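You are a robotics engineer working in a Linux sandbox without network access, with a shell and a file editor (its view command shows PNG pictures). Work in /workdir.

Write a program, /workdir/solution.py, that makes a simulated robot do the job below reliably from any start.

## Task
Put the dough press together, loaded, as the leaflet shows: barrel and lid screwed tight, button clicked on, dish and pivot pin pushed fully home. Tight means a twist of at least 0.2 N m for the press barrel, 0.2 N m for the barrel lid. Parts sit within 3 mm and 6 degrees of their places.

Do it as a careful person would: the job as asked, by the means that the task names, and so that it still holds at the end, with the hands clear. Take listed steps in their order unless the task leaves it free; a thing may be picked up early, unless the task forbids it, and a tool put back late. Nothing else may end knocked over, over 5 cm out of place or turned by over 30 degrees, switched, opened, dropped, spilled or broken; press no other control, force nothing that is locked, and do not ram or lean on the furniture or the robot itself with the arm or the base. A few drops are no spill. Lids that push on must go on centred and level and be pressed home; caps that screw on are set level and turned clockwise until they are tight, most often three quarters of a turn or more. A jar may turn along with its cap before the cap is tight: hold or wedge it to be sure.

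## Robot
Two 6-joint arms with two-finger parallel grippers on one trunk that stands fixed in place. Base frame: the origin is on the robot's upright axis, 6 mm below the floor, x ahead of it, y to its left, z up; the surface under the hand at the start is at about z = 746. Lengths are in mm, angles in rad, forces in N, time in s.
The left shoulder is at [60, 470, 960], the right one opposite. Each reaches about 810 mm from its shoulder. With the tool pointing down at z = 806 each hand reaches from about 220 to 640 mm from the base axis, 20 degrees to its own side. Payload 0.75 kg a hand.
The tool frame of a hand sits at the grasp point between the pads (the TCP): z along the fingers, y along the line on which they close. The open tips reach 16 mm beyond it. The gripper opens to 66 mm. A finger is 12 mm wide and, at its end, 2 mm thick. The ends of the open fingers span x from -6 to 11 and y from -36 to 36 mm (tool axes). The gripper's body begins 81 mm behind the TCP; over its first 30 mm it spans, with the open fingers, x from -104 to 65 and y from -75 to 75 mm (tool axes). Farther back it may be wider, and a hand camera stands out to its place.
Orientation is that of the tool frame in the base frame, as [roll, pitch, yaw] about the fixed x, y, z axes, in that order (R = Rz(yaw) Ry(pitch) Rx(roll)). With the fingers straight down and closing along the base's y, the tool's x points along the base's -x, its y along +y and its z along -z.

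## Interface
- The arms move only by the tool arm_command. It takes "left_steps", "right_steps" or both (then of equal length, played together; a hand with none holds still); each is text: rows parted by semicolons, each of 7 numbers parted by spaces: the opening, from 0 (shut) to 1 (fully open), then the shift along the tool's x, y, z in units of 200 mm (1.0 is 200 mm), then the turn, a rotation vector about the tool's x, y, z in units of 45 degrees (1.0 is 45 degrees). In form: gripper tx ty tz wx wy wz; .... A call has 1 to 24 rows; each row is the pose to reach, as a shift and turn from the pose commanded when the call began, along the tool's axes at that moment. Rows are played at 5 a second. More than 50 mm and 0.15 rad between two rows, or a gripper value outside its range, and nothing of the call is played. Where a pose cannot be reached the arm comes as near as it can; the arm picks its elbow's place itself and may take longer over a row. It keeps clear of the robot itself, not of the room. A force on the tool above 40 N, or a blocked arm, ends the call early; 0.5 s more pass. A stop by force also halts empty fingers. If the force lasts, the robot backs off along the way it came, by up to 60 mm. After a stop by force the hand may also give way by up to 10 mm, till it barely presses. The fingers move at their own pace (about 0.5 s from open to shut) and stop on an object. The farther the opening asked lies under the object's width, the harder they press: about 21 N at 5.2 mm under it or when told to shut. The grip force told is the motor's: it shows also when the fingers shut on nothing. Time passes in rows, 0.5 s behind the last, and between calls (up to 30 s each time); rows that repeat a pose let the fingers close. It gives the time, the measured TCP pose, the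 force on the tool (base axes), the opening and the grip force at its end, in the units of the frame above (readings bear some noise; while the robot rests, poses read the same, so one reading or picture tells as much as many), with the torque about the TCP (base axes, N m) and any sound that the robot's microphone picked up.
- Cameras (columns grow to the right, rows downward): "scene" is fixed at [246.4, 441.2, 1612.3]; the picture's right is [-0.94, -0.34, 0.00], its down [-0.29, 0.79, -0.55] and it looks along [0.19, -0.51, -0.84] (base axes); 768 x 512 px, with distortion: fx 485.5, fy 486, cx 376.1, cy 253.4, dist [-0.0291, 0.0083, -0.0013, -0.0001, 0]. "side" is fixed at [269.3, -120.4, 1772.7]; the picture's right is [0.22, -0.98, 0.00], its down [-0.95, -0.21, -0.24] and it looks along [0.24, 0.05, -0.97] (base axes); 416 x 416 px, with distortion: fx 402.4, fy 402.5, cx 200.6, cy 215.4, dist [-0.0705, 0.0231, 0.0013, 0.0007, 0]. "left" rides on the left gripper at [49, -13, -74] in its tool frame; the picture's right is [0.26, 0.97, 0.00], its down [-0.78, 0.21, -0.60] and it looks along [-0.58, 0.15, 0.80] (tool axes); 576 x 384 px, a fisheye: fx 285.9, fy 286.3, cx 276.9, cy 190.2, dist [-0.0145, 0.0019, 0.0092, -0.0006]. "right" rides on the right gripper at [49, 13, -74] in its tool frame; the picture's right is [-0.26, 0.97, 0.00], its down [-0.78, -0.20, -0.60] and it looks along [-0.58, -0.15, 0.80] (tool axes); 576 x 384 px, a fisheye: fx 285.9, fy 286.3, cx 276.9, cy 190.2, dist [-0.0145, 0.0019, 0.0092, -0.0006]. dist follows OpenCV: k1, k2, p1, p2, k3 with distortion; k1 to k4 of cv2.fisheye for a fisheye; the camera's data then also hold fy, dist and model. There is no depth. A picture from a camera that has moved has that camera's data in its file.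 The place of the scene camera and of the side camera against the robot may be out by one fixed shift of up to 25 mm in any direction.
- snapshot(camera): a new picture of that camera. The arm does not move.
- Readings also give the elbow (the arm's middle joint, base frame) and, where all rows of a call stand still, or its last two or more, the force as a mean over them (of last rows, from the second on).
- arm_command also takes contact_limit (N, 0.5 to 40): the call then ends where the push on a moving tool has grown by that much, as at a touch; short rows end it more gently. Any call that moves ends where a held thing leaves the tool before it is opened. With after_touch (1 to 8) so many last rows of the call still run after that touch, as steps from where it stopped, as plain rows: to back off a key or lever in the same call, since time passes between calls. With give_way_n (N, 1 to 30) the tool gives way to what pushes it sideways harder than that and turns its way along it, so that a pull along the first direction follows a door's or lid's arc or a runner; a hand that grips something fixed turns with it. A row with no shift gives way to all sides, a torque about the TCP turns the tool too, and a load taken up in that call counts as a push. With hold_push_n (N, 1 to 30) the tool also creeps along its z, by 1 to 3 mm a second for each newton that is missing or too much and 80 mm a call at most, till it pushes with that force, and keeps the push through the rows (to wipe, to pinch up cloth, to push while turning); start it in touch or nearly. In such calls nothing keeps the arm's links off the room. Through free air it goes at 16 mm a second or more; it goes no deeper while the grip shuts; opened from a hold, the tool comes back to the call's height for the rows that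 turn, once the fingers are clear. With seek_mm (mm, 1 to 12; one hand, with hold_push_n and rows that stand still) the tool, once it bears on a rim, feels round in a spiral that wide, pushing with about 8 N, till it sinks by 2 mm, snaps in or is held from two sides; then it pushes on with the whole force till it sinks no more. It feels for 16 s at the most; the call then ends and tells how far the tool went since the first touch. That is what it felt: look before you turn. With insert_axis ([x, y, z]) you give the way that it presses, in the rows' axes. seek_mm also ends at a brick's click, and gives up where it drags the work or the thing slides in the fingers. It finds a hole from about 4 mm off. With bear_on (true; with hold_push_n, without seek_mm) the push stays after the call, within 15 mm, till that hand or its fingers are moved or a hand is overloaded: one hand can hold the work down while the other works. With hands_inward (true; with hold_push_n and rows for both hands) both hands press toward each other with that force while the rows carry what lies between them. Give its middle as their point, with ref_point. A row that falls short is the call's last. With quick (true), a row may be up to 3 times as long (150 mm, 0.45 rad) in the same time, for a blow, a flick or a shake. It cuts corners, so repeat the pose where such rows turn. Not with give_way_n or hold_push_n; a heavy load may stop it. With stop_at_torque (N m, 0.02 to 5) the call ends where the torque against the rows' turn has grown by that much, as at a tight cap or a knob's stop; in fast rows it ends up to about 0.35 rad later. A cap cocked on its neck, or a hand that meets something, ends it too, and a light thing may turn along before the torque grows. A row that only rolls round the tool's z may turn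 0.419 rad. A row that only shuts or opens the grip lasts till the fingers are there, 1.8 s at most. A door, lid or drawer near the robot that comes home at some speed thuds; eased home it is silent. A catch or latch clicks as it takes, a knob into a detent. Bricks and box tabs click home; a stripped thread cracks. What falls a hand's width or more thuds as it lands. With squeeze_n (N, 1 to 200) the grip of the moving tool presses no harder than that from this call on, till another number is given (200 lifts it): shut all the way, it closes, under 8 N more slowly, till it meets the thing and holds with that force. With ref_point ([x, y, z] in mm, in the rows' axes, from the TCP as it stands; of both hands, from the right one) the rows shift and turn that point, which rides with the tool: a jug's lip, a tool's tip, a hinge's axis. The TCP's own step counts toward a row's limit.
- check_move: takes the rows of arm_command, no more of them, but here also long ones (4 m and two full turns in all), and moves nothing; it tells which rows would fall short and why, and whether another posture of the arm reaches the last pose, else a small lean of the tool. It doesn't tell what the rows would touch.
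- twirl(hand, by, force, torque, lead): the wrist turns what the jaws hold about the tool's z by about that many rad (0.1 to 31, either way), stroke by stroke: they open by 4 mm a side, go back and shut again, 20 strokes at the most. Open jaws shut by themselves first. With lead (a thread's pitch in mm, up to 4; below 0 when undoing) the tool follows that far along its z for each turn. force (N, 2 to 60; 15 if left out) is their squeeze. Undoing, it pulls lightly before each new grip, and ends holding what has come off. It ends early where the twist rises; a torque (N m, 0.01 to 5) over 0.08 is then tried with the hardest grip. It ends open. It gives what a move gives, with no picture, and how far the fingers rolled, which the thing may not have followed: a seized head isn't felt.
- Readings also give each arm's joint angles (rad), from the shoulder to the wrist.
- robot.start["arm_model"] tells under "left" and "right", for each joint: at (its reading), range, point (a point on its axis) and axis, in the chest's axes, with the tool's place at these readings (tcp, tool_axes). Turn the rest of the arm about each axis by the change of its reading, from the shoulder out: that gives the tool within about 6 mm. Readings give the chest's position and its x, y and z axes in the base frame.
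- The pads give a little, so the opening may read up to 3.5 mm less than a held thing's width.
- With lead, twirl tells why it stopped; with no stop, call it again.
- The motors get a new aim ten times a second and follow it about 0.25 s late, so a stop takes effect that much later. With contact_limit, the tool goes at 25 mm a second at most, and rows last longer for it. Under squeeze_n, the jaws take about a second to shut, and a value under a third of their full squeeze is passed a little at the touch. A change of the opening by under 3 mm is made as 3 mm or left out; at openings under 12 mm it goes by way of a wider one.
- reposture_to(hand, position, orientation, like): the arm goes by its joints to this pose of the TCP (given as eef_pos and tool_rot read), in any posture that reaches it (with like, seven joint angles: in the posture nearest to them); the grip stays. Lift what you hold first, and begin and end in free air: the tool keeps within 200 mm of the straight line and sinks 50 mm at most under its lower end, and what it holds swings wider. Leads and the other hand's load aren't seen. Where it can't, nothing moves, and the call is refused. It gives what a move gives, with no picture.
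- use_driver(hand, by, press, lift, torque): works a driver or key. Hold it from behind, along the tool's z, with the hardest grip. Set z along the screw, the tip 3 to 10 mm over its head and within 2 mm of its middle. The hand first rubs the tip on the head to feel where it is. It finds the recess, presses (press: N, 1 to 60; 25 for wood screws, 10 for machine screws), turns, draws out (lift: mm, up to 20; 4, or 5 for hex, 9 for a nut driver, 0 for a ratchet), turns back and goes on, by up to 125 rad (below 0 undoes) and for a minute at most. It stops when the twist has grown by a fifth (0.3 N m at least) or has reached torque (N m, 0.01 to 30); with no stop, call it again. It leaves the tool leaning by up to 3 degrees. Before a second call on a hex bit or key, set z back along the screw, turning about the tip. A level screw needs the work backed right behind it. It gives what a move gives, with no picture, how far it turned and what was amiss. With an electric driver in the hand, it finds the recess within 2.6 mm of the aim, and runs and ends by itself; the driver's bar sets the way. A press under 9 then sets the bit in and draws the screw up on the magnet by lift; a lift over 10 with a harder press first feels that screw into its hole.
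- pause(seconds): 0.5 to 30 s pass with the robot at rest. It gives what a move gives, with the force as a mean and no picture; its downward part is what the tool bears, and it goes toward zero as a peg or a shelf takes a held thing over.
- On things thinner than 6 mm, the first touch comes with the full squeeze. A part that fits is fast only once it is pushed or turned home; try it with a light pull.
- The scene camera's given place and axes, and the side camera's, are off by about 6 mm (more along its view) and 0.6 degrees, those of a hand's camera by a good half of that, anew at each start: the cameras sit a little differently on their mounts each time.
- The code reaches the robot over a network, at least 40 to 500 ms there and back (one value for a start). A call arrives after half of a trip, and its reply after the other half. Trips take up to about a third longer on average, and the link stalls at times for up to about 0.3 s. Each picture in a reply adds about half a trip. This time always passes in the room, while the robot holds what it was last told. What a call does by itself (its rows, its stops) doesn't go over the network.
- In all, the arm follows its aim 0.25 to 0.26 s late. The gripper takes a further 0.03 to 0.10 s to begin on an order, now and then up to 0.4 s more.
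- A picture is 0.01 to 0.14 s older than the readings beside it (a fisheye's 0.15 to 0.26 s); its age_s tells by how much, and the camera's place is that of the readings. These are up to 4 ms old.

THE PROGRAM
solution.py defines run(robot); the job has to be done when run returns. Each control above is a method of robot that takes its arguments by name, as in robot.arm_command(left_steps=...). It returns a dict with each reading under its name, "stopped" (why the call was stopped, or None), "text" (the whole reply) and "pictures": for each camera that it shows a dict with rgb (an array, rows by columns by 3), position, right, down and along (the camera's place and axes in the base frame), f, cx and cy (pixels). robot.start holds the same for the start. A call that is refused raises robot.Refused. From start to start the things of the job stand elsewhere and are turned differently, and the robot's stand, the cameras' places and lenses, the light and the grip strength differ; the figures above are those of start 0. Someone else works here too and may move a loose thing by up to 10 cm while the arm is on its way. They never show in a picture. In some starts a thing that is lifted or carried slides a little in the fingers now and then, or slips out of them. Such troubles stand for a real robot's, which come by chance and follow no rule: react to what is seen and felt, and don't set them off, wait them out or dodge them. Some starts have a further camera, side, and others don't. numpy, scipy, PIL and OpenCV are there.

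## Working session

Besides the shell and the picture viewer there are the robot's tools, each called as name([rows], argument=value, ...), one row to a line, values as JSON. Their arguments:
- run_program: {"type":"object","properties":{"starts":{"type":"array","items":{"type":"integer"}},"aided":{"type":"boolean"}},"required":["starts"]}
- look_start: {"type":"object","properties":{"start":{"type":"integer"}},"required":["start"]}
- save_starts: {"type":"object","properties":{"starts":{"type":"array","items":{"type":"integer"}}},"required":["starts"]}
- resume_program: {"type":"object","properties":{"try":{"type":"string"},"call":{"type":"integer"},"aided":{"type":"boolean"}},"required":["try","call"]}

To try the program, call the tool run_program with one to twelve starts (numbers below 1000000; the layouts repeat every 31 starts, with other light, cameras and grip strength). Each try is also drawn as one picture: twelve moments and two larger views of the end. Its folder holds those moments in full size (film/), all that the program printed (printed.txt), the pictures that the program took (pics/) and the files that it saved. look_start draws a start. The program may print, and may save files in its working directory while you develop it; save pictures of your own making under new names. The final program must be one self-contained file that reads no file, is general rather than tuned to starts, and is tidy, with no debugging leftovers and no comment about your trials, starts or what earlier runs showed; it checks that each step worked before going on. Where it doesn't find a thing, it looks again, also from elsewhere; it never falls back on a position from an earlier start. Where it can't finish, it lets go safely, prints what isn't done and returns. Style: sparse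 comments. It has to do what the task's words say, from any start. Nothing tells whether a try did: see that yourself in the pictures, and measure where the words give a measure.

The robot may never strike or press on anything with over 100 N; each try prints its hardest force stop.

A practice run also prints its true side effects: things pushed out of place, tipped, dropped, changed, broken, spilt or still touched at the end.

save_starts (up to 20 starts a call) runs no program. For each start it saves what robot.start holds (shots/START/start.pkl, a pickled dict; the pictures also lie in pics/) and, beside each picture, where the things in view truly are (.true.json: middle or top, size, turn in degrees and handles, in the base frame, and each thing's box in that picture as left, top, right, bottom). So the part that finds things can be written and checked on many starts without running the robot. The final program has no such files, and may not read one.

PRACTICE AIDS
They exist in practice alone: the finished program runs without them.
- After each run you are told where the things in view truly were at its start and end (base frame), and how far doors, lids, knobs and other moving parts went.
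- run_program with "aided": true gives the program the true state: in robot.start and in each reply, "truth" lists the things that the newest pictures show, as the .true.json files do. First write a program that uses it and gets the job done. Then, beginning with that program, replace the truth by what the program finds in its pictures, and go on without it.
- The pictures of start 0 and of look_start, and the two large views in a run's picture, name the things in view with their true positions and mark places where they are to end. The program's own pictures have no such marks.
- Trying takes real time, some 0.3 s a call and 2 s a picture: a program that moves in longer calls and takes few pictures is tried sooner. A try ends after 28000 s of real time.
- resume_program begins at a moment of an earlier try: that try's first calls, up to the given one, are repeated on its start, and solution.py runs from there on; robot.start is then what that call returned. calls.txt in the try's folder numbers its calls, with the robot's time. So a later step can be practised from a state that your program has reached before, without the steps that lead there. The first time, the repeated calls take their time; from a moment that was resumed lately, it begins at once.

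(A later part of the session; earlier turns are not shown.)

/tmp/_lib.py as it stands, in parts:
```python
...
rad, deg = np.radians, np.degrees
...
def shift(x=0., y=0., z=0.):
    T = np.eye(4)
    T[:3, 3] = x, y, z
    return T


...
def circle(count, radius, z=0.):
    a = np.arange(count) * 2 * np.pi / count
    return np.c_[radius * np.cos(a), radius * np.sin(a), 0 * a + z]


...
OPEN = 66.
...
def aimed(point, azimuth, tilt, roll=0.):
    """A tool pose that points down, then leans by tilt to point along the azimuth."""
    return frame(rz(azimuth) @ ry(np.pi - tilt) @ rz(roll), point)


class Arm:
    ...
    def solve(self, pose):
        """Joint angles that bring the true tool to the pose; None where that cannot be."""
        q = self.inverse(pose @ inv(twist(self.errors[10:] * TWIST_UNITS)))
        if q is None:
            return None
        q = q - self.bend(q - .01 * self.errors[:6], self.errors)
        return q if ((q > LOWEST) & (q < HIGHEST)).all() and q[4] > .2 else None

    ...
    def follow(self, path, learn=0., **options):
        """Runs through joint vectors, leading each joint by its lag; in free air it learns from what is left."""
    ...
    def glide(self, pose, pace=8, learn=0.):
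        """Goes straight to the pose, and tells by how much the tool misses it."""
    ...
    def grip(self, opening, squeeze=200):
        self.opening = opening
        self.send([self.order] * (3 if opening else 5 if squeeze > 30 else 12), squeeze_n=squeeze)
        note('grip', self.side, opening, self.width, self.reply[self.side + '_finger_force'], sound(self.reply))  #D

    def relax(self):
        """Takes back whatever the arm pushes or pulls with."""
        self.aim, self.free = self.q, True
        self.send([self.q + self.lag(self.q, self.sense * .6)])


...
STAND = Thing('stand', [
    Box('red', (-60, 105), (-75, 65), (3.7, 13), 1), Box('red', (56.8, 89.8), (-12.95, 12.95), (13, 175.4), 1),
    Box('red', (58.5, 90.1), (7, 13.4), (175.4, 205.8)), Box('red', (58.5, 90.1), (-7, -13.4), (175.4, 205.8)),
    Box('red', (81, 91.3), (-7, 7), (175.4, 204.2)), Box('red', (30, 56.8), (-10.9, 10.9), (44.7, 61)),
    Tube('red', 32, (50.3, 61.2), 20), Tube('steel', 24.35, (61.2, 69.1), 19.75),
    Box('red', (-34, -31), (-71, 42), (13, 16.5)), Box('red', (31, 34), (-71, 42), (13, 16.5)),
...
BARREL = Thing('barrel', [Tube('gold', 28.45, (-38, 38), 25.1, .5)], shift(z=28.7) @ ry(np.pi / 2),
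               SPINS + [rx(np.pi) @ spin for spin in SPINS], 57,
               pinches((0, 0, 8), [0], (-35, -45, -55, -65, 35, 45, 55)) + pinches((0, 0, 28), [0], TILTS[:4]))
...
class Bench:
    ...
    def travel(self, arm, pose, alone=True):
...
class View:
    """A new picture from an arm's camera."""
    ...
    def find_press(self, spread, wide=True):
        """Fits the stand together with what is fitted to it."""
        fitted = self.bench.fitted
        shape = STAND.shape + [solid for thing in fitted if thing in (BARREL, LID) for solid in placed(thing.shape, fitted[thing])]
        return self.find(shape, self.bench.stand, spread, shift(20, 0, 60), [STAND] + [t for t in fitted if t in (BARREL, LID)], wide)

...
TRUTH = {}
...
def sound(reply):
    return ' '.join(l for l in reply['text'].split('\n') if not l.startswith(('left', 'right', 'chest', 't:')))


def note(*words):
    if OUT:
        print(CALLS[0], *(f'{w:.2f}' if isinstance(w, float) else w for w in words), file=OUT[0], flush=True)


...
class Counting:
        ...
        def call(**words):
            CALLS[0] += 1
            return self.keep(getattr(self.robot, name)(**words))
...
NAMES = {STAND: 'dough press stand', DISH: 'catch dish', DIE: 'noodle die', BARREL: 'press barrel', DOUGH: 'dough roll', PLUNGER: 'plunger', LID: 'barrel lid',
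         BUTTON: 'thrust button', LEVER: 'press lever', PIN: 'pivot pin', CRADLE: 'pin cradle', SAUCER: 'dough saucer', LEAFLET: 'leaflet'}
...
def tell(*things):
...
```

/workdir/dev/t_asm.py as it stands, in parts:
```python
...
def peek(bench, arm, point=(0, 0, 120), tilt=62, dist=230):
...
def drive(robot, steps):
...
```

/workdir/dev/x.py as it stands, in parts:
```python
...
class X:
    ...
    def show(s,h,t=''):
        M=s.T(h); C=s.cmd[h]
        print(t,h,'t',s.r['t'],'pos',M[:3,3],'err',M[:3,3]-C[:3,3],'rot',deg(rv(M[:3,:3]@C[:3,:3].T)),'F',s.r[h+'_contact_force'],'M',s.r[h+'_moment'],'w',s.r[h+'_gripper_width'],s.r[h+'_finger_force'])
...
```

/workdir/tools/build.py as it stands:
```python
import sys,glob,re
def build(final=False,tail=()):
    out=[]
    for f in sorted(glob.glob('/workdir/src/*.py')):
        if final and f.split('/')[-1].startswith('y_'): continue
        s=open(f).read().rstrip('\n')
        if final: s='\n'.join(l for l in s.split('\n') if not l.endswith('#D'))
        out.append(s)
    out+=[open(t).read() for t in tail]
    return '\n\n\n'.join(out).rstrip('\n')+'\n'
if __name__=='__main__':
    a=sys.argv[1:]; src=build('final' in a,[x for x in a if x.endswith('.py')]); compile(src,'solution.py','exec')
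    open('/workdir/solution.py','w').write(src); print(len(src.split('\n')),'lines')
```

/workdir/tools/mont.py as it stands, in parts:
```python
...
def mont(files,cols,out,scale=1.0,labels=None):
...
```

```bash
cd /workdir && sed -n '/place_stand/,$p' runs/012_start10/out.txt | cut -c1-190 | awk 'NR<400' | grep -v "^[0-9]* travel" | sed -n '/STROKE/,$p' | grep -n "" | sed -n '1,4p;20,175p' | sed 's/  */ /g'
```

```text
1:20 STROKE tow -2 cost 0.75 [390. 35.] -73.31
2:20 ASIDE dish left [282.02 54.96 770. ] -> [370. 150. 747.35] tried 1
3:23 fit ['dish'] score 0.83 n 218 moved [-1.28 -1.58 0.95] [-0.01 -0.1 -0.24]
4:24 glide left [280.68 53.52 807.95] miss [ 0.31 -0.1 0.81] [-0.14 0.11 -0.1 ] F [-3.4 7.2 2.8] [ 0.2 0.07 -0.1 ] w 66.10 
20:40 TRUE stand [461.61 33.58 748. ] -89.00 tilt 0
21:41 pushed [16.53 3.26 14.76] [18.1 -6.7 1.5] [ 0.21 0.01 -0.18] [-23. 19.75 12.3 2.92 8.82 -2.49]
22:41 TRUE stand [443.22 39.94 748. ] -83.00 tilt 0
23:42 pushed [17.1 1.9 18.81] [15.8 -4.1 5.5] [ 0.05 0.06 -0.07] [-24.05 29.73 8.4 7.84 9.98 -4.91]
24:42 TRUE stand [414.41 40.04 748. ] -76.00 tilt 0
25:44 glide left [404.72 42.53 830.22] miss [-1.36 0.61 -0.31] [0.12 0.25 0.21] F [-7.3 5.8 1.3] [-0.08 -0.07 0.11] w 0.00 
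26:45 glide left [404.72 42.53 875.22] miss [-1.31 0.09 0.11] [-0.09 0.07 0.04] F [ 0.3 0.4 -4.6] [-0.14 -0.13 0.13] w 0.00 
27:45 TRUE stand [414.41 40.04 748. ] -76.00 tilt 0
28:47 fit ['stand'] score 0.82 n 665 moved [10.72 4.24 0.24] [ 0.07 -0.07 1.16]
29:47 calibration 0.80 [-1.81 0.25 0.13 3.31 -2.12 -2.91 -0.02 -0.03 0.2 0.45 0.17 -0.05 -0.32 -0.02 -0.12 -0.02] [ 415.1 37.6 747.43 -132.3 ]
30:47 STROKE tow -6 cost 0.65 [390. 35.] -69.45
31:47 ASIDE dish left [331.23 150. 769.86] -> [565. 45. 747.43] tried 1
32:49 fit ['dish'] score 0.94 n 250 moved [ 0.5 -0.42 1.9 ] [-0.14 -0.08 0.05]
33:50 glide left [331.74 149.55 808.75] miss [-0.58 -0.1 0. ] [ 0.21 0.09 -0.39] F [-1.2 -0.4 2.7] [0.16 0.16 0.13] w 65.90 
34:51 glide left [331.74 149.55 779.75] miss [ 0.77 -0.25 0.65] [ 0.01 0.06 -0.04] F [ 0.6 -1.7 2.4] [0.14 0.14 0.06] w 65.90 
35:52 glide left [331.74 149.55 771.75] miss [ 0.34 -0.03 -0.18] [-0.13 -0.1 0.08] F [ 1.7 -1.1 3.5] [0.17 0.12 0.11] w 65.90 
36:53 grip left 0 55.10 33.10 
37:54 glide left [331.74 149.55 816.75] miss [-0.77 -0.35 -0.78] [ 0.1 -0. 0.33] F [-0.3 0.7 -6.3] [-0.19 -0.09 -0.06] w 55.10 
38:55 held dish score 0.68 n 223 moved [ 0.27 -0.1 1. ] [-0.05 -0.41 -0.21]
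39:57 glide left [545.77 78.5 778.96] miss [-0.45 1.07 -1.64] [-0.03 -0.07 0.04] F [ 2.3 -1.3 2.7] [ 0.19 0.21 -0.01] w 55.10 
40:58 glide left [545.77 78.5 767.96] miss [ 2.09 -1.58 4.4 ] [-0.4 -0.46 0.06] F [-1.8 1.7 3.9] [ 0.21 0.32 -0.08] w 55.10 
41:60 grip left 66.00 66.10 0.10 
42:61 glide left [547.12 77.6 816.24] miss [0.44 0.76 0.28] [ 0.18 -0.12 0.16] F [ 0.8 0.4 -4.1] [-0.18 -0.16 0.04] w 66.10 
43:61 hand left [-0.31 -0.26 -0.91]
44:63 fit ['stand'] score 0.71 n 356 moved [0.59 1.3 1.33] [ 0.17 -0.26 -0.19]
45:64 glide left [417.59 39.64 837.51] miss [-0.74 -0.81 -0.03] [-0.03 0.25 -0.16] F [ 2.3 -1.9 2.6] [ 0.11 0.17 -0.09] w 0.00 
46:65 glide left [417.59 39.64 812.51] miss [-0.16 -1.71 5.05] [-0.33 0.3 -0.2 ] F [ 1.5 -1.2 10.9] [ 0.17 -0.08 -0.05] w 0.00 
47:65 TRUE stand [414.41 40.04 748. ] -76.00 tilt 0
48:66 pushed [ 1.85 -0.63 1.1 ] [11.1 -9.8 -2.4] [ 0.14 0.12 -0.13] [ -1.71 -7.31 17.99 -0.62 -11.73 0.38]
49:66 TRUE stand [414.41 40.04 748. ] -76.00 tilt 0
50:67 pushed [11.82 5.14 4.56] [16.1 -7.2 -1.7] [ 0.09 0.17 -0.07] [-19.23 10.28 -0.68 -7.53 11.71 4.87]
51:67 TRUE stand [405.2 41.98 748. ] -73.00 tilt 0
52:69 glide left [399.23 41.57 817.17] miss [ 0.15 -0.18 0.5 ] [0.12 0.02 0.15] F [-9.4 7.9 0.6] [-0.15 -0.12 0.1 ] w 0.00 
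53:70 glide left [399.23 41.57 862.17] miss [ 1.07 -0.49 1.68] [-0.17 -0.01 0.06] F [ 1.1 -2.8 -3.6] [-0.17 -0.12 0.07] w 0.00 
54:70 TRUE stand [405.2 41.98 748. ] -73.00 tilt 0
55:72 fit ['stand'] score 0.82 n 651 moved [ 3.01 3.99 -0.18] [ 0.14 -0.04 -0.07]
56:72 calibration 0.70 [-1.83 0.09 0.15 3.32 -2.15 -2.97 -0.01 -0.02 0.22 0.51 0.18 -0.04 -0.3 -0.01 -0.13 -0.02] [ 405.38 40.09 747.48 -127.03]
57:72 STROKE tow -6 cost 0.21 [390. 35.] -68.69
58:72 hand left [-0.07 -0.55 -0.83]
59:74 fit ['stand'] score 0.74 n 455 moved [0.11 0.91 0.79] [ 0.29 -0.07 -0.58]
60:75 glide left [406.13 46.01 836.75] miss [ 1.2 0.55 -0.31] [-0.14 -0.33 0.31] F [ 1.5 -0.9 3.1] [ 0.14 0.14 -0.15] w 0.00 
61:76 glide left [406.13 46.01 811.75] miss [-0.35 -2.87 8.23] [-0.63 -0.2 0.33] F [-2.3 0.8 8.8] [ 0.18 0.16 -0.15] w 0.00 
62:76 TRUE stand [405.2 41.98 748. ] -73.00 tilt 0
63:77 pushed [12.97 2.2 11.26] [14. -5.4 -1.5] [ 0.12 0.11 -0.28] [-18.18 14.75 12.45 -6.6 1.66 3.88]
64:77 TRUE stand [403.8 41.94 748. ] -72.00 tilt 0
65:79 glide left [398.86 41.45 823.2 ] miss [-1.04 -0.86 -0.82] [ 0.4 0.11 -0.18] F [-7.5 5.9 2.3] [-0.09 -0.14 0.15] w 0.00 
66:80 glide left [398.86 41.45 868.2 ] miss [ 0. -0.06 0.64] [0.04 0.09 0.07] F [ 1.6 -0.6 -4.3] [-0.08 -0.15 0.17] w 0.00 
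67:80 TRUE stand [403.8 41.94 748. ] -72.00 tilt 0
68:82 fit ['stand'] score 0.80 n 629 moved [2.62 0.48 0.15] [-0.02 0.12 -0.91]
69:82 calibration 0.19 [-1.83 0.15 0.14 3.32 -2.14 -2.95 -0.01 -0.02 0.19 0.49 0.22 -0.04 -0.3 -0.02 -0.13 -0.02] [ 402.96 38.9 747.52 -126.2 ]
70:83 CHECKPOINT place_stand 153.20
71:83 ===== dish
72:83 FETCH dish left tilt -12.00 cost 0.75
73:85 fit ['dish'] score 0.94 n 250 moved [ 1.94 -1.52 2.3 ] [ 0.04 -0.07 0.05]
74:86 glide left [547.53 77.03 809.24] miss [ 0.48 0.25 -0.82] [ 0.06 0.05 -0.08] F [-13.2 9. 0.9] [ 0.01 -0.09 0. ] w 65.90 
75:87 glide left [547.53 77.03 780.24] miss [0.35 0.31 1.36] [ 0.08 -0.08 0.21] F [-1.1 0.4 2.9] [ 0.15 0.16 -0.01] w 65.90 
76:88 glide left [547.53 77.03 772.24] miss [0.02 0.25 0.42] [ 0.04 -0.2 0.1 ] F [-1. 1.5 2.6] [0.13 0.06 0. ] w 65.90 
77:89 grip left 0 55.10 33.30 
78:90 glide left [547.53 77.03 817.24] miss [-1.27 0.29 -2.36] [ 0.27 0.48 -0.03] F [ 3.5 -2.5 -4.4] [-0.09 -0.11 0.04] w 55.10 
79:91 held dish score 0.67 n 221 moved [-1.09 -0.22 0.22] [-0.34 -0.65 0.01]
80:93 glide left [269.92 -3.23 795.01] miss [ 0.22 -0.11 -0.01] [-0.01 -0.23 0.12] F [0.2 0.2 1.8] [0.18 0.14 0.06] w 55.10 
81:94 held dish score 0.56 n 185 moved [ 0.26 -0.01 -0.28] [-0.1 0.17 -0.03]
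82:94 fit ['stand'] score 0.67 n 279 moved [0.57 1.72 1.13] [-0.35 -0.06 0.1 ]
83:95 glide left [280.29 1.68 791.02] miss [-0.11 0.51 -2.71] [ 0.11 0.07 -0.02] F [ 1.5 -3.3 1.8] [0.19 0.11 0.06] w 55.10 
84:96 held dish score 0.58 n 192 moved [-0.01 -0.01 0.03] [ 0.01 0.01 -0.05]
85:96 fit ['stand'] score 0.66 n 278 moved [0.59 1.69 1.18] [-0.35 -0.12 -0.03]
86:96 TRUE dish [ -0.6 -89. 27. ] yaw 0 tilt 1 [17. 36.]
87:97 glide left [289.7 4.92 784.99] miss [-0.58 0.33 1.69] [-0.13 0.1 0.24] F [-2.7 5.3 3.6] [0.16 0.05 0.08] w 55.10 
88:97 TRUE dish [ -0.7 -79.5 25. ] yaw 0 tilt 1 [15. 34.]
89:98 glide left [308.76 10.99 784.99] miss [-1.8 1.07 0.44] [ 0.29 0.23 -0.22] F [-4.6 7.3 1.1] [ 0.22 -0.04 0.03] w 55.10 
90:98 TRUE dish [ -1.7 -60.2 24. ] yaw 0 tilt 0 [15. 33.]
91:99 glide left [327.82 17.06 784.99] miss [-2.3 0.42 0.59] [ 0.14 0.14 -0.13] F [-4.6 7.9 1.9] [ 0.03 0.02 -0.02] w 55.10 
92:99 TRUE dish [ -1.6 -40.3 24. ] yaw 0 tilt 1 [15. 33.]
93:100 glide left [337.34 20.09 784.99] miss [-2.14 -0.05 0.81] [ 0.07 0.1 -0.03] F [-6.1 10.6 2.1] [-0.11 -0.09 0. ] w 55.10 
94:100 TRUE dish [ -0.7 -31.1 24. ] yaw 0 tilt 1 [16. 33.]
95:101 glide left [344.01 22.22 784.99] miss [-4.08 -1.37 1.82] [-0.17 0.19 -0.18] F [-5.7 8.4 2.9] [-0.09 0.01 0.04] w 55.10 
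96:101 TRUE dish [ -0.1 -26. 25. ] yaw 0 tilt 1 [16. 34.]
97:102 glide left [346.87 23.13 784.99] miss [-2.8 -1.4 1.52] [-0.15 0.19 -0.17] F [-7. 8.7 2.3] [-0.19 -0.02 0.03] w 55.10 
98:102 TRUE dish [ 0.2 -21.9 25. ] yaw 0 tilt 1 [16. 34.]
99:103 glide left [349.73 24.04 784.99] miss [-5.45 -2.41 1.52] [-0.04 0.22 -0.15] F [-10. 9.5 3.4] [-0.19 -0.14 -0.02] w 55.10 
100:103 TRUE dish [ 0.2 -21.9 25. ] yaw 0 tilt 1 [16. 34.]
101:104 glide left [352.59 24.95 784.99] miss [-8.21 -3.6 1.51] [-0.13 0.31 -0.16] F [-10.1 7.8 4.7] [-0.07 -0.16 0.05] w 55.10 
102:104 TRUE dish [ 0.5 -21. 25. ] yaw 0 tilt 1 [16. 34.]
103:105 held dish score 0.43 n 143 moved [-0.06 0.19 -0.02] [ 0.67 -1.11 0.2 ]
104:105 fit ['stand'] score 0.65 n 283 moved [0.74 1.43 1.34] [-0.2 -0.24 -0.29]
105:109 grip left 66.00 65.20 0.00 
106:110 glide left [343.64 20.26 831.71] miss [-0.88 0.66 1.05] [0. 0.07 0.05] F [ 0. -0.7 -4.6] [-0.15 -0.14 -0.06] w 66.10 
107:110 TRUE dish [ 0.8 -21.4 24. ] yaw 0 tilt 0 [15. 32.]
108:110 TRUE stand [403.2 42.98 748. ] -73.00 tilt 0
109:111 CHECKPOINT dish 198.40
110:111 ===== die
111:111 FETCH die left tilt 15.00 cost 0.57
112:114 fit ['die'] score 0.87 n 217 moved [ 1.46 -0.74 0.4 ] [-0.01 -0.05 -0.36]
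113:115 glide left [391.85 216.71 805.6 ] miss [-0.8 -0.56 2.46] [-0.06 -0.4 -0.1 ] F [-3.3 1.6 2.1] [0.13 0.18 0.02] w 66.10 
114:116 glide left [391.85 216.71 776.6 ] miss [-0.2 1.1 -0.1] [0.01 0.28 0.04] F [-0.7 -0.2 2.1] [0.19 0.14 0. ] w 66.10 
115:117 glide left [391.85 216.71 768.6 ] miss [-0.13 1.15 -0.49] [0.07 0.21 0.09] F [ 0.6 -0.8 3.8] [ 0.14 0.19 -0.05] w 66.10 
116:118 grip left 0 47.30 32.90 
117:119 glide left [391.85 216.71 813.6 ] miss [ 1.31 -0.41 0.24] [-0.38 -0.28 0.02] F [ 3. -2.2 -5.5] [-0.15 -0.22 0.03] w 47.30 
118:120 held die score 0.89 n 342 moved [-0.56 0.12 -0.39] [-0.21 -0.36 -0. ]
119:122 glide left [402.77 44.64 850.75] miss [-0.22 0.42 -1.05] [ 0.25 0.05 -0.08] F [ 1.5 -1.4 2.5] [ 0.17 0.13 -0.07] w 47.30 
120:123 held die score 0.90 n 343 moved [ 0.06 -0.02 -0.2 ] [-0.08 0.11 0.04]
121:123 fit ['stand'] score 0.84 n 94 moved [0.67 2.57 1.02] [-0.15 0.16 -0.48]
122:124 glide left [403.7 47.42 846.56] miss [ 0.27 -0.42 -1.02] [ 0.26 0.18 -0.01] F [-0.6 -0.4 2. ] [ 0.11 0.05 -0.04] w 47.30 
123:125 held die score 0.91 n 347 moved [ 0.01 -0. -0.01] [-0. 0.03 0.01]
124:125 fit ['stand'] score 0.90 n 101 moved [1.05 2.68 1.08] [-0.12 0.11 -0.43]
125:126 glide left [404. 47.49 841.61] miss [ 0.53 0.31 -0.28] [ 0.09 0.22 -0.09] F [ 0.9 -2.9 2.9] [ 0.2 0.11 -0.08] w 47.30 
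126:127 glide left [404. 47.49 839.61] miss [-1.01 -0.01 -1.84] [0.06 0.11 0.32] F [ 2.2 -1.9 1.8] [ 0.06 0.21 -0.04] w 47.30 
127:127 TRUE die [-1. 0.1 77. ] yaw 120 tilt 0 [70. 85.]
128:130 glide left [404. 47.49 836.61] miss [ 0.46 -0.31 0.97] [-0.21 -0.06 0.13] F [-7. 6.9 0.2] [ 0.03 -0.07 0. ] w 47.30 
129:130 TRUE die [ 0.2 0.8 77. ] yaw 120 tilt 0 [70. 85.]
130:131 glide left [404. 47.49 834.61] miss [ 0.83 -0.52 2.08] [-0.43 -0.28 -0.05] F [-0.7 0. 2.9] [-0.09 -0.19 0.05] w 47.30 
131:131 TRUE die [ 0.5 1.7 76. ] yaw 120 tilt 0 [69. 84.]
132:132 glide left [404. 47.49 832.61] miss [ 0.82 -0.53 4.09] [-0.43 -0.33 0.02] F [-1.5 0.4 4.4] [ 0.02 -0.05 -0.01] w 47.30 
133:132 TRUE die [ 0.5 1.7 76. ] yaw 120 tilt 0 [69. 84.]
134:133 held die score 0.90 n 346 moved [-0. -0. -0.02] [ 0.05 -0.16 0.02]
135:133 fit ['stand'] score 0.88 n 113 moved [1.04 2.45 1.06] [-0.13 0.06 -0.63]
136:136 grip left 65.60 65.30 0.10 
137:137 glide left [403.9 47.18 881.07] miss [-0.66 0.42 0.32] [-0.28 -0.11 0.03] F [-0.6 0.1 -4.8] [-0.17 -0.12 0.04] w 65.30 
138:137 TRUE die [ 0.2 0.8 73. ] yaw 120 tilt 0 [65. 80.]
139:137 TRUE stand [403.2 42.98 748. ] -73.00 tilt 0
140:139 CHECKPOINT die 242.20
141:139 ===== barrel
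142:139 FETCH barrel left tilt 55.00 cost 2.66
143:143 fit ['barrel'] score 0.93 n 155 moved [ 0.6 -1.23 0.67] [ 0.06 0.03 -0.56]
144:144 glide left [502.19 174.76 825.44] miss [ 0.08 -0.36 2.52] [-0.06 -0.11 -0.03] F [-6.4 2.7 1.7] [ 0. -0.12 0.11] w 65.30 
145:145 glide left [502.19 174.76 796.44] miss [-0.03 -0.14 0.03] [-0.14 0. 0.06] F [ 1.3 -1.1 2.6] [-0.04 0.15 -0.14] w 65.30 
146:146 glide left [502.19 174.76 788.44] miss [-0.33 1.15 -1.13] [0.01 0.21 0.05] F [ 0. -0.7 3.2] [-0.01 0.15 -0.15] w 65.30 
147:147 grip left 0 57.10 33.20 
148:148 glide left [502.19 174.76 833.44] miss [-2.57 2.23 -8.5 ] [ 0.62 0.6 -0.1 ] F [-0.1 -0.2 -8.9] [ 0.02 -0.12 0.14] w 57.10 
149:149 held barrel score 0.82 n 304 moved [-1.14 0.05 -0.19] [ 0.02 -0.32 0.04]
150:151 glide left [409.92 46.47 891.34] miss [ 0.68 1.02 -2.07] [ 0.6 -0.29 0.11] F [ 2.3 -0.9 0.1] [ 0.11 0.07 -0.18] w 57.10 
151:152 held barrel score 0.76 n 291 moved [-0.01 -0. 0.02] [-0. 0.04 -0. ]
152:152 fit ['stand'] score 0.84 n 168 moved [0.96 3.13 0.48] [ 0.36 -0.25 -0.73]
153:153 glide left [410.5 48.81 886.92] miss [-0.49 0.37 -0.87] [ 0.12 0.04 -0.22] F [-12. 6.5 -2.3] [-0.07 -0.1 0.21] w 57.10 
154:154 held barrel score 0.82 n 307 moved [ 0.01 0.01 -0.02] [ 0.02 -0.01 0.03]
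155:154 fit ['stand'] score 0.82 n 161 moved [0.86 2.95 1.13] [ 0.39 -0.25 -0.78]
156:155 glide left [410.41 48.57 882.56] miss [ 0.57 0.12 -0.11] [ 0.14 0.06 -0.03] F [-10. 6.5 -1.4] [ 0.08 0.08 -0.16] w 57.10 
157:156 glide left [410.41 48.57 880.56] miss [ 0.12 -0.23 -0.82] [-0.12 -0.12 0.02] F [ 2.8 -1.3 -0.6] [ 0.17 0.03 -0.11] w 57.10 
158:156 TRUE barrel [ 0.9 -0.5 119. ] yaw 120 tilt 179 [ 81. 157.]
159:159 glide left [410.41 48.57 877.06] miss [-0.1 -0.21 0.48] [-0.16 -0.16 -0.07] F [ 1.2 -1.7 -0.4] [ 0.07 0.03 -0.19] w 57.10 
160:159 TRUE barrel [ -0.1 -0.2 117. ] yaw 120 tilt 179 [ 79. 155.]
161:160 glide left [410.41 48.57 874.06] miss [ 0.17 -0.18 0.77] [-0.22 -0.22 -0.06] F [ 2.6 -0.8 0.2] [ 0.09 0.07 -0.16] w 57.10 
162:160 TRUE barrel [ -0.1 -0.2 114. ] yaw 120 tilt 179 [ 76. 153.]
163:161 glide left [410.41 48.57 871.06] miss [ 0.05 -0.25 0.87] [-0.22 -0.23 -0.07] F [ 1.5 -0.7 -0.7] [ 0.12 0.06 -0.18] w 57.10 
164:161 TRUE barrel [ -0.1 -0.2 111. ] yaw 120 tilt 179 [ 73. 150.]
165:162 glide left [410.41 48.57 868.06] miss [ 0.12 -0.13 0.56] [-0.17 -0.18 -0.12] F [ 2.5 -1.5 -0.6] [ 0.14 0.09 -0.24] w 57.10 
166:162 TRUE barrel [ -0.1 -0.2 108. ] yaw 120 tilt 179 [ 70. 146.]
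167:163 glide left [410.41 48.57 865.06] miss [ 0.3 -0.02 3.35] [-0.28 -0.12 0.04] F [ 0.1 -0.1 2.9] [ 0.24 0.05 -0.13] w 57.10 
168:163 TRUE barrel [ -0.1 -0.2 108. ] yaw 120 tilt 180 [ 70. 146.]
169:164 glide left [410.41 48.57 862.06] miss [ 0.58 -0.14 6.23] [-0.35 0.13 0.14] F [-0.7 2.4 5.1] [ 0.41 0.2 -0.14] w 57.10 
170:164 TRUE barrel [ 0.2 0.8 108. ] yaw 120 tilt 180 [ 70. 146.]
171:165 held barrel score 0.67 n 265 moved [-0.03 -0.03 -0.08] [ 0.05 -0.27 0.06]
172:165 fit ['stand'] score 0.85 n 170 moved [1.1 2.99 0.41] [ 0.34 -0.27 -0.86]
173:168 grip left 66.00 66.10 0.00 
174:169 glide left [410.54 48.14 912.16] miss [-0.48 -0.54 4.27] [-0.43 -0.21 0.13] F [-0.3 -0.6 -5.1] [-0.09 -0.1 0.19] w 66.10 
175:169 TRUE barrel [ -0.7 1.1 100. ] yaw 120 tilt 180 [ 62. 138.]
```

```bash
cd /workdir && cat > tools/show.py <<'EOF'
"""show.py RUN call[,call..] [crop x0 y0 x1 y1 | auto] : snapshots with their fits -> v/m.png"""
import sys,pickle,glob,cv2,numpy as np,os
sys.path.insert(0,'/workdir/tools'); from mont import mont
def load(run): return [l for l in pickle.load(open(sorted(glob.glob(f'/workdir/runs/{run}'))[-1]+'/log.pkl','rb')) if l[0]=='snap']
def rgb(l): return cv2.imdecode(np.frombuffer(l[3]['rgb'],np.uint8),1)
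def pic(l,sc=1.,box=None,dots=True):
    im=cv2.resize((255*(rgb(l)[:,:,::-1]/255.)**.75).astype(np.uint8),None,fx=sc,fy=sc,interpolation=cv2.INTER_CUBIC)
    for f in l[8] if dots else []:
        for u,c,g in zip(f['pixels'],f['crease'],f['good']):
            cv2.circle(im,tuple(int(v) for v in (u+.5)*sc*16-8),14,((0,255,0) if not c else (255,255,0)) if g else (255,0,255),-1,cv2.LINE_AA,4)
    im=im[::-1,::-1]
    if box: b=(np.array(box)*sc).astype(int); im=im[b[1]:b[3],b[0]:b[2]]
    return im.copy()
if __name__=='__main__':
    ims,labs=[],[]; box=[int(v) for v in os.environ['BOX'].split(',')] if 'BOX' in os.environ else None
    for a in sys.argv[1:]:
        run,_,calls=a.partition(':'); S=load(run)
        if not calls: print(run,' '.join(f'{l[2]}{l[1][0]}{len(l[8])}' for l in S)); continue
        for c in calls.split(','):
            l=min(S,key=lambda l:abs(l[2]-int(c))); ims.append(pic(l,float(os.environ.get('SC',1)),box,'RAW' not in os.environ)); labs.append(f'{run[-8:]} {l[2]} {l[1]}')
    if ims: mont(ims,int(os.environ.get('COLS',min(len(ims),max(1,1500//ims[0].shape[1])))),'/workdir/v/m.png',1.,labs)
EOF
python3 tools/show.py 012_start10 012_start9; grep -E "STROKE|pushed|TRUE|hand|=====|ASIDE" runs/012_start9/out.txt | sed 's/  */ /g' | cut -c1-150| grep -v "TRUE dish"; grep -E "STROKE|pushed|TRUE|hand|=====|ASIDE|STOP" runs/012_start24/out.txt | sed 's/  */ /g' | cut -c1-150
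```

```text
012_start10 5l1 7l1 9l1 11l1 14r1 16r1 18r1 20r1 23l1 29l1 37l1 47l1 49l1 55l1 63l1 72l1 74l1 82l1 85l1 91l1 94l2 96l2 105l2 107r0 114l1 120l1 123l2 125l2 129r0 133l2 134r0 138r0 143l1 149l1 152l2 154l2 158r0 165l2 166r0 170r0
012_start9 5l1 7l1 9l1 11l1 14l1 18r1 20r1 22r1 24r1 27r1 31l1 41l1 43l1 53l1 56r1 66r1 68r1 78r1 81l1 90l1 93l1 102l1 105l1 113l1 116l1 122l1 125l2 127l2 136l2 138r0 145l1 151l1 154l2 156l2 160r0 165l2 166r0 170r0 174l1 180l1 184l2 186l2 190r0 197l2 198r0 202r0
27 ===== place_stand
27 STROKE tow 108 cost 4.85 [452.75 -5.84] 170.83
27 hand left [-0.09 -0.55 -0.83]
33 TRUE stand [402.59 13.92 748. ] 172.00 tilt 0
34 pushed [-10.31 -9.55 9.87] [-17.2 8.7 9.8] [ 0.1 -0.23 0.26] [19.78 15.82 -1.23 13.51 -9.52 1.89]
34 TRUE stand [415.44 10.54 748. ] 171.00 tilt 0
35 pushed [-11.11 -10.55 10.16] [-18.7 10.5 9.4] [ 0.02 -0.22 0.23] [ 20.42 14.83 0. 14.88 -11.22 0.61]
35 TRUE stand [444.29 2.17 748. ] 170.00 tilt 0
38 TRUE stand [444.29 2.17 748. ] 170.00 tilt 0
41 STROKE shove 108 cost 3.64 [451.35 -50.9 ] -154.68
41 hand left [ 0.07 -0.23 -0.97]
45 TRUE stand [442.44 4.54 748. ] 171.00 tilt 0
46 pushed [8.75 7.51 1.68] [-4.4 16.3 12.2] [ 0.14 -0.06 0.05] [-18.66 2.86 4.18 -22.19 -13.67 10.94]
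46 TRUE stand [444.98 -7.94 748. ] 175.00 tilt 0
47 pushed [10.77 7.79 2.6 ] [-2.5 11.5 6.8] [ 0.09 0.13 -0.05] [-23.14 3.69 5.5 -11.74 -17.25 -4.08]
47 TRUE stand [451.94 -30.22 748. ] -173.00 tilt 0
48 pushed [6.98 4.38 2.97] [-5.6 15.8 9.3] [0.1 0.01 0.01] [-12.78 4.64 3.38 -8.84 -11.97 -0.15]
48 TRUE stand [460.8 -48.6 748. ] -159.00 tilt 0
51 TRUE stand [460.8 -48.6 748. ] -159.00 tilt 0
53 STROKE shove 56 cost 2.96 [419.47 0.08] -124.69
53 hand right [ 0.08 0.4 -0.91]
58 TRUE stand [460.8 -48.6 748. ] -159.00 tilt 0
59 pushed [ 7.92 -10.59 -1.18] [ -8.1 -12.3 2.6] [-0.05 -0.12 -0.01] [19.4 -0.99 -0.23 10.9 0.9 0.35]
59 TRUE stand [457.41 -40.63 748. ] -154.00 tilt 0
60 pushed [ 15.76 -12.65 4.83] [ -4.1 -10.9 5.7] [-0.06 -0.13 0.02] [27.79 6.89 1.84 12.74 9.72 2.51]
60 TRUE stand [447.3 -25.19 748. ] -145.00 tilt 0
61 pushed [ 7.85 -4.02 4.11] [ -8.7 -10.7 4.7] [ 0.08 -0.15 0. ] [ 9.81 4.69 3.94 11.94 4.71 -3.15]
61 TRUE stand [441.63 -20.73 748. ] -141.00 tilt 0
64 TRUE stand [441.63 -20.73 748. ] -141.00 tilt 0
66 STROKE shove 46 cost 2.80 [467.65 45.58] -106.67
66 hand right [-0.14 0.38 -0.91]
70 TRUE stand [441.63 -20.73 748. ] -141.00 tilt 0
71 pushed [-3.88 -1.19 2.23] [-13.8 -10.1 10.1] [-0.01 0.12 0.11] [ -1.41 9.28 -9.42 1.43 -10.09 4.82]
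71 TRUE stand [449. -1.95 748. ] -133.00 tilt 0
72 pushed [-0.71 -5.23 -0.82] [-10.4 -10.4 7.3] [-0.14 0.15 0.14] [ 5.39 2.1 -4.47 12.33 -11.68 -2.97]
72 TRUE stand [454.67 24.78 748. ] -117.00 tilt 0
73 pushed [ 4.34 -7.46 -0.95] [ -9.1 -10.2 2.3] [ 0.05 -0.13 0.02] [12.21 2.47 -5.7 10.02 0.02 1.56]
73 TRUE stand [454.01 46.25 748. ] -106.00 tilt 0
76 TRUE stand [454.01 46.25 748. ] -106.00 tilt 0
78 STROKE shove 16 cost 1.70 [440.33 7.59] -90.53
78 hand left [ 0. -0.24 -0.97]
83 TRUE stand [454.01 46.25 748. ] -106.00 tilt 0
84 pushed [ 8.64 12.4 -0.67] [ 2.9 9.3 10.6] [ 0.06 0.12 -0.11] [-24.69 2.77 -5.19 -21.49 -4.13 1.77]
84 TRUE stand [452.65 41.44 748. ] -105.00 tilt 0
85 pushed [11.12 12.06 0.33] [-2.8 13.3 5.1] [ 0.14 0.03 -0.01] [-25.91 1.68 1.91 -27.41 -12.51 9.33]
85 TRUE stand [448.32 18.85 748. ] -96.00 tilt 0
88 TRUE stand [446.56 15.1 748. ] -94.00 tilt 0
90 STROKE tow 5 cost 0.43 [390. 35.] -79.52
90 hand left [-0.26 -0.49 -0.83]
95 TRUE stand [446.56 15.1 748. ] -94.00 tilt 0
96 pushed [ 6.08 -4.36 12.08] [ 13.7 -11.1 -0.3] [ 0.04 -0.04 -0.04] [-1.19 16.93 6.77 6.73 13.48 -3.82]
96 TRUE stand [432.42 26.79 748. ] -86.00 tilt 0
97 pushed [ 6.16 -5.44 12.45] [ 12.8 -11.9 1.7] [ 0.08 0.14 -0.14] [-1.1 15.93 11.41 10.06 8.08 -5.51]
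97 TRUE stand [402.8 42.94 748. ] -72.00 tilt 0
100 TRUE stand [402.8 42.94 748. ] -72.00 tilt 0
102 STROKE tow -7 cost 0.14 [390. 35.] -68.48
102 hand left [-0.32 -0.25 -0.91]
107 TRUE stand [402.8 42.94 748. ] -72.00 tilt 0
108 pushed [6.19 2.21 3.18] [ 17. -11.8 -3.7] [ 0.13 0.17 -0.06] [-10.76 7.06 -1.75 0.29 7.5 0.55]
108 TRUE stand [400.4 44.9 748. ] -71.00 tilt 0
111 TRUE stand [400.4 44.9 748. ] -71.00 tilt 0
114 ===== dish
141 TRUE stand [400.4 44.9 748. ] -71.00 tilt 0
142 ===== die
158 TRUE die [-0.2 -0.3 78. ] yaw 150 tilt 0 [70. 85.]
161 TRUE die [-0.2 -0.3 75. ] yaw 150 tilt 0 [68. 82.]
162 TRUE die [-0.2 -0.3 74. ] yaw 150 tilt 0 [66. 81.]
163 TRUE die [ 0.1 0.6 74. ] yaw 149 tilt 0 [66. 81.]
164 TRUE die [ 0.1 0.6 74. ] yaw 149 tilt 0 [66. 81.]
169 TRUE die [ 0.1 0.6 72. ] yaw 149 tilt 0 [65. 80.]
169 TRUE stand [400.4 44.9 748. ] -71.00 tilt 0
171 ===== barrel
188 TRUE barrel [ 0.7 -0.7 120. ] yaw 134 tilt 0 [ 82. 158.]
191 TRUE barrel [ 1. 0.3 116. ] yaw 134 tilt 0 [ 78. 154.]
192 TRUE barrel [ 1. 0.3 112. ] yaw 134 tilt 0 [ 74. 150.]
193 TRUE barrel [ 1. 0.3 110. ] yaw 134 tilt 0 [ 72. 149.]
194 TRUE barrel [ 0.1 0.6 106. ] yaw 132 tilt 0 [ 68. 144.]
195 TRUE barrel [ 0.1 0.6 106. ] yaw 132 tilt 0 [ 68. 144.]
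196 TRUE barrel [ 0.1 0.6 106. ] yaw 132 tilt 0 [ 68. 144.]
201 TRUE barrel [ 0.1 0.6 106. ] yaw 132 tilt 0 [ 68. 144.]
201 TRUE stand [400.4 43.9 748. ] -71.00 tilt 0
27 ===== place_stand
27 STROKE shove 61 cost 8.30 [427.26 74.97] -108.35
27 hand left [ 0.04 -0.56 -0.83]
33 TRUE stand [404.79 85.65 733. ] -128.00 tilt 0
34 STOP t: 93.5
 note('=====', s.__name__); refresh(bench); s(bench)
<run_path>.Trouble: the left arm stopped: stopped in row 6 (left hand): the force on the tool passed its limit at 40 N (the readings are from after th
```

```bash
cd /workdir && RAW=1 SC=2.4 BOX=190,60,390,280 python3 tools/show.py 012_start10:138,158,170 012_start9:170,190,202
```

```text
(no output)
```

View /workdir/v/m.png

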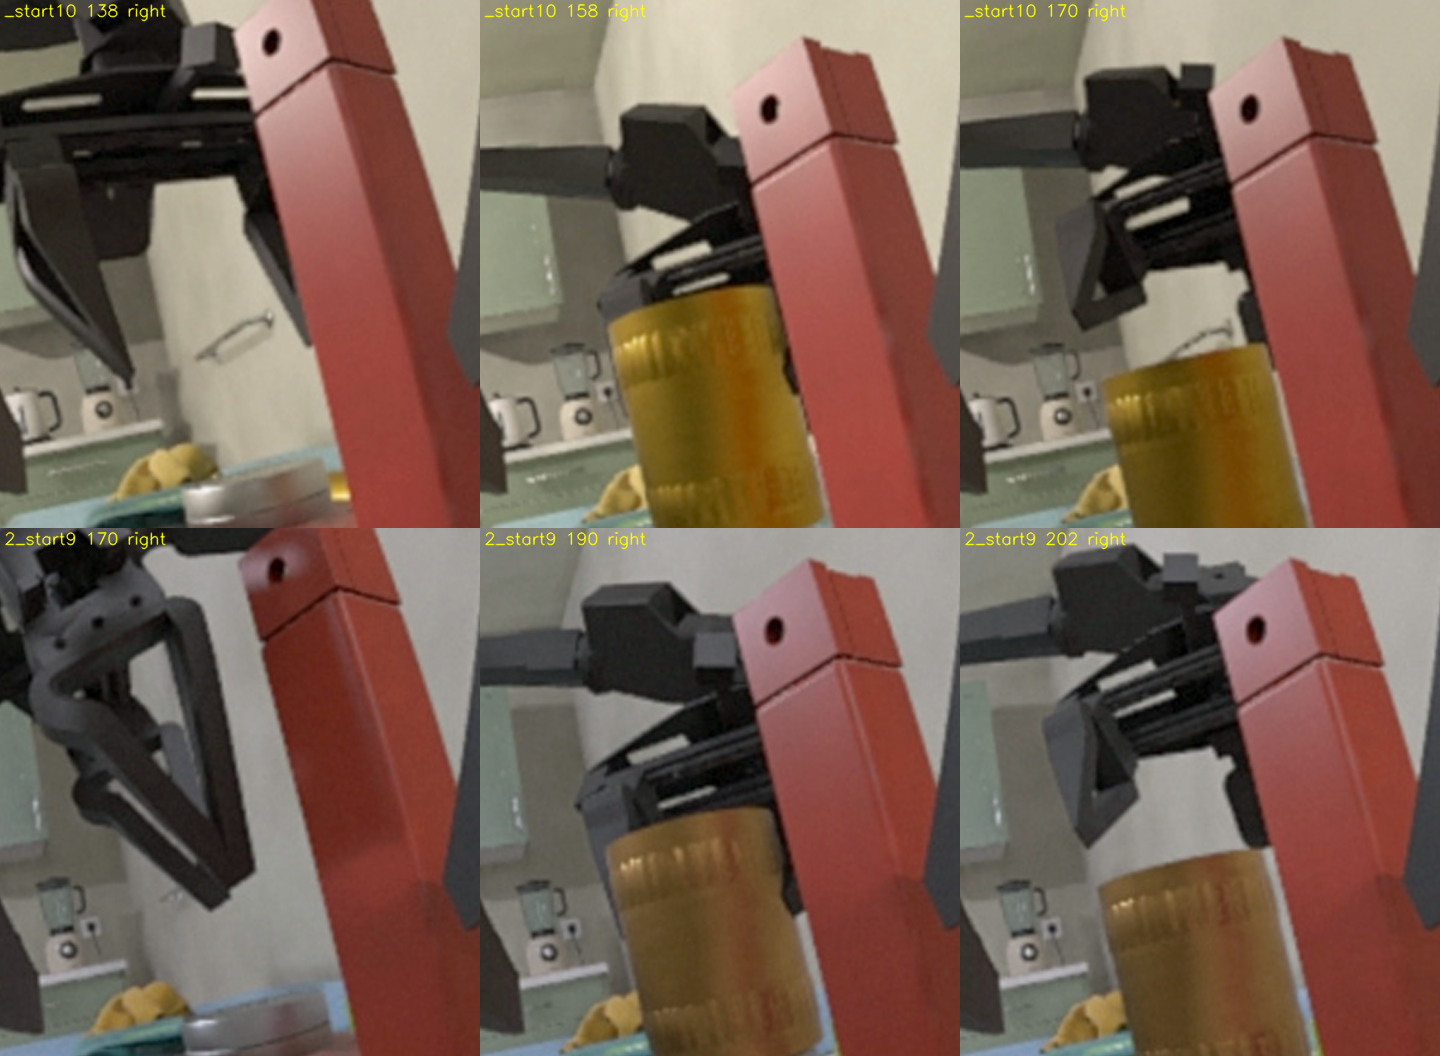

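```bash
cd /workdir && RAW=1 SC=2.6 BOX=220,190,400,370 python3 tools/show.py 012_start10:138,166,170 012_start9:170,198,202
```

```text
(no output)
```

View /workdir/v/m.png

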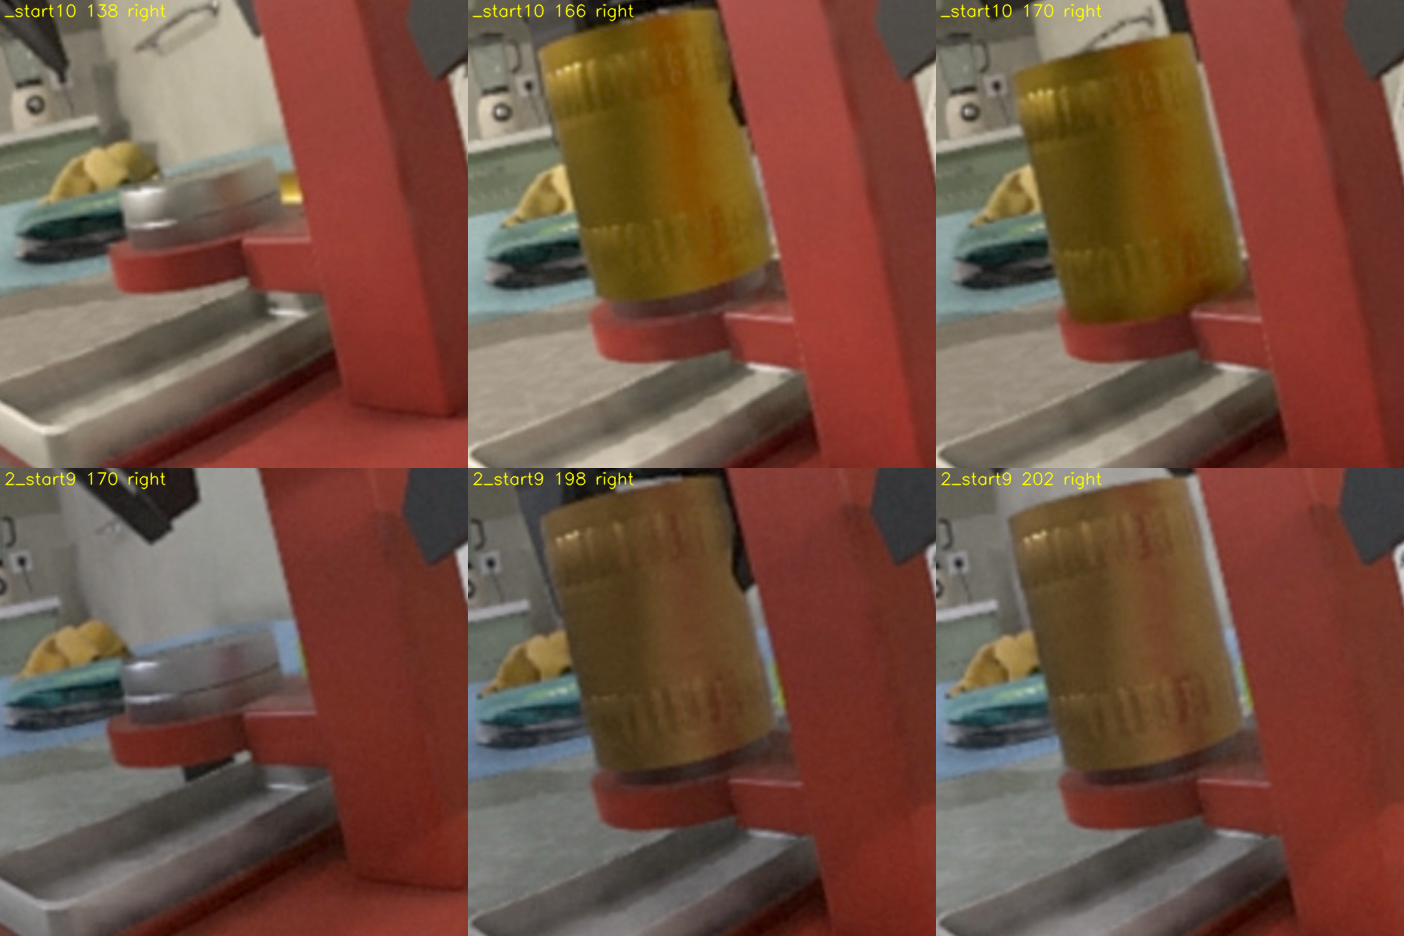

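```bash
cd /workdir
cat > dev/t2.py <<'EOF'
def screw_test(bench, thing, top, strokes, squeeze=200):
    arm = bench.left
    def tool(a, S): return S @ aimed((0, 0, top + 3), rad(a), 0)
    note('q', arm.solve(tool(40, bench.stand)), arm.solve(tool(-40, bench.stand)))
    arm.opening = OPEN
    bench.travel(arm, shift(z=40) @ tool(0, bench.stand))
    arm.glide(shift(z=25) @ tool(0, bench.stand), 5, .6)
    S = View(bench, arm).find_press((1.5, 1.5, 1.5, .35, .35, .35)).world
    arm.glide(shift(z=8) @ tool(0, S), 5, .6)
    arm.glide(tool(0, S), 3, .6)
    for k in range(strokes):
        arm.glide(tool(40, S), 14, .3)
        arm.grip(0, squeeze); tell(thing, STAND)
        for a in range(30, -41, -10):
            q = arm.aim.copy(); q[5] += rad(10); arm.follow([q])
            t = TRUTH[NAMES[thing]]
            note('turn', a, 'lag', (arm.order - arm.q)[5] * 1000, 'M', arm.moment[2], 'F', arm.force, 'w', arm.width, t['yaw'], t['foot_top_z'], t['tilt'], sound(arm.reply))
        arm.relax(); arm.grip(OPEN); tell(thing, STAND)
    arm.glide(shift(z=40) @ arm.tool(), 10)
    peek(bench, arm, (0, 0, 100))


def screw_barrel(bench): screw_test(bench, BARREL, 140, 9)
def run(robot): drive(robot, [place_stand, dish, die, barrel, screw_barrel])
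EOF
python3 tools/build.py dev/t_asm.py dev/t1.py dev/t2.py; ls runs/012_start9 runs/012_start10
```

```text
1607 lines
runs/012_start10:
calls.txt
cp_111_dish.pkl
cp_139_die.pkl
cp_171_barrel.pkl
cp_83_place_stand.pkl
film
film.png
log.pkl
out.txt
pics
printed.txt
solution.py

runs/012_start9:
calls.txt
cp_114_place_stand.pkl
cp_142_dish.pkl
cp_171_die.pkl
cp_203_barrel.pkl
film
film.png
log.pkl
out.txt
pics
printed.txt
solution.py
```

resume_program(try="012_start9", call=203, aided=true)

```text
start 9: the program ran to its end; ended at 582 s after 118 calls; force stops 0; side effects: none; picture: runs/013_start9/film.png
truly, at the start (base frame, mm): dough press stand middle [381.0, 22.0, 851.0], turned 172.0 degrees; catch dish middle [409.0, 331.0, 757.0], turned -169.0 degrees; noodle die middle [599.0, 169.0, 755.0], turned 66.0 degrees; dough roll middle [591.0, 318.0, 773.0], turned -84.0 degrees; plunger middle [356.0, 188.0, 777.0], turned -16.0 degrees; press lever middle [595.0, -128.0, 759.0], turned -120.0 degrees; pivot pin middle [478.0, -204.0, 762.0], turned -111.0 degrees; press barrel middle [633.0, 43.0, 777.0], turned 106.0 degrees; barrel lid middle [328.0, -188.0, 758.0], turned -174.0 degrees; thrust button middle [439.0, 185.0, 756.0], turned -92.0 degrees; pin cradle middle [475.0, -204.0, 756.0], turned -110.0 degrees
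truly, at the end (base frame, mm): dough press stand middle [403.0, 22.0, 851.0], turned -71.0 degrees; catch dish middle [380.0, 37.0, 772.0], turned -71.0 degrees; noodle die middle [400.0, 45.0, 820.0], turned 79.0 degrees; dough roll middle [591.0, 318.0, 773.0], turned -84.0 degrees; plunger middle [283.0, 147.0, 777.0], turned -16.0 degrees; press lever middle [595.0, -128.0, 759.0], turned -120.0 degrees; pivot pin middle [478.0, -204.0, 762.0], turned -112.0 degrees; press barrel middle [400.0, 45.0, 849.0], turned 67.0 degrees; barrel lid middle [328.0, -188.0, 758.0], turned -174.0 degrees; thrust button middle [439.0, 185.0, 756.0], turned -92.0 degrees; pin cradle middle [475.0, -204.0, 756.0], turned -110.0 degrees; dough saucer middle [591.0, 318.0, 755.0], turned -84.0 degrees; blue tiffin tin middle [604.0, -413.0, 769.0], turned 1.0 degrees; leaflet middle [818.0, 154.0, 881.0], turned -92.0 degrees; pink tray middle [408.0, -512.0, 763.0], turned -89.0 degrees
```

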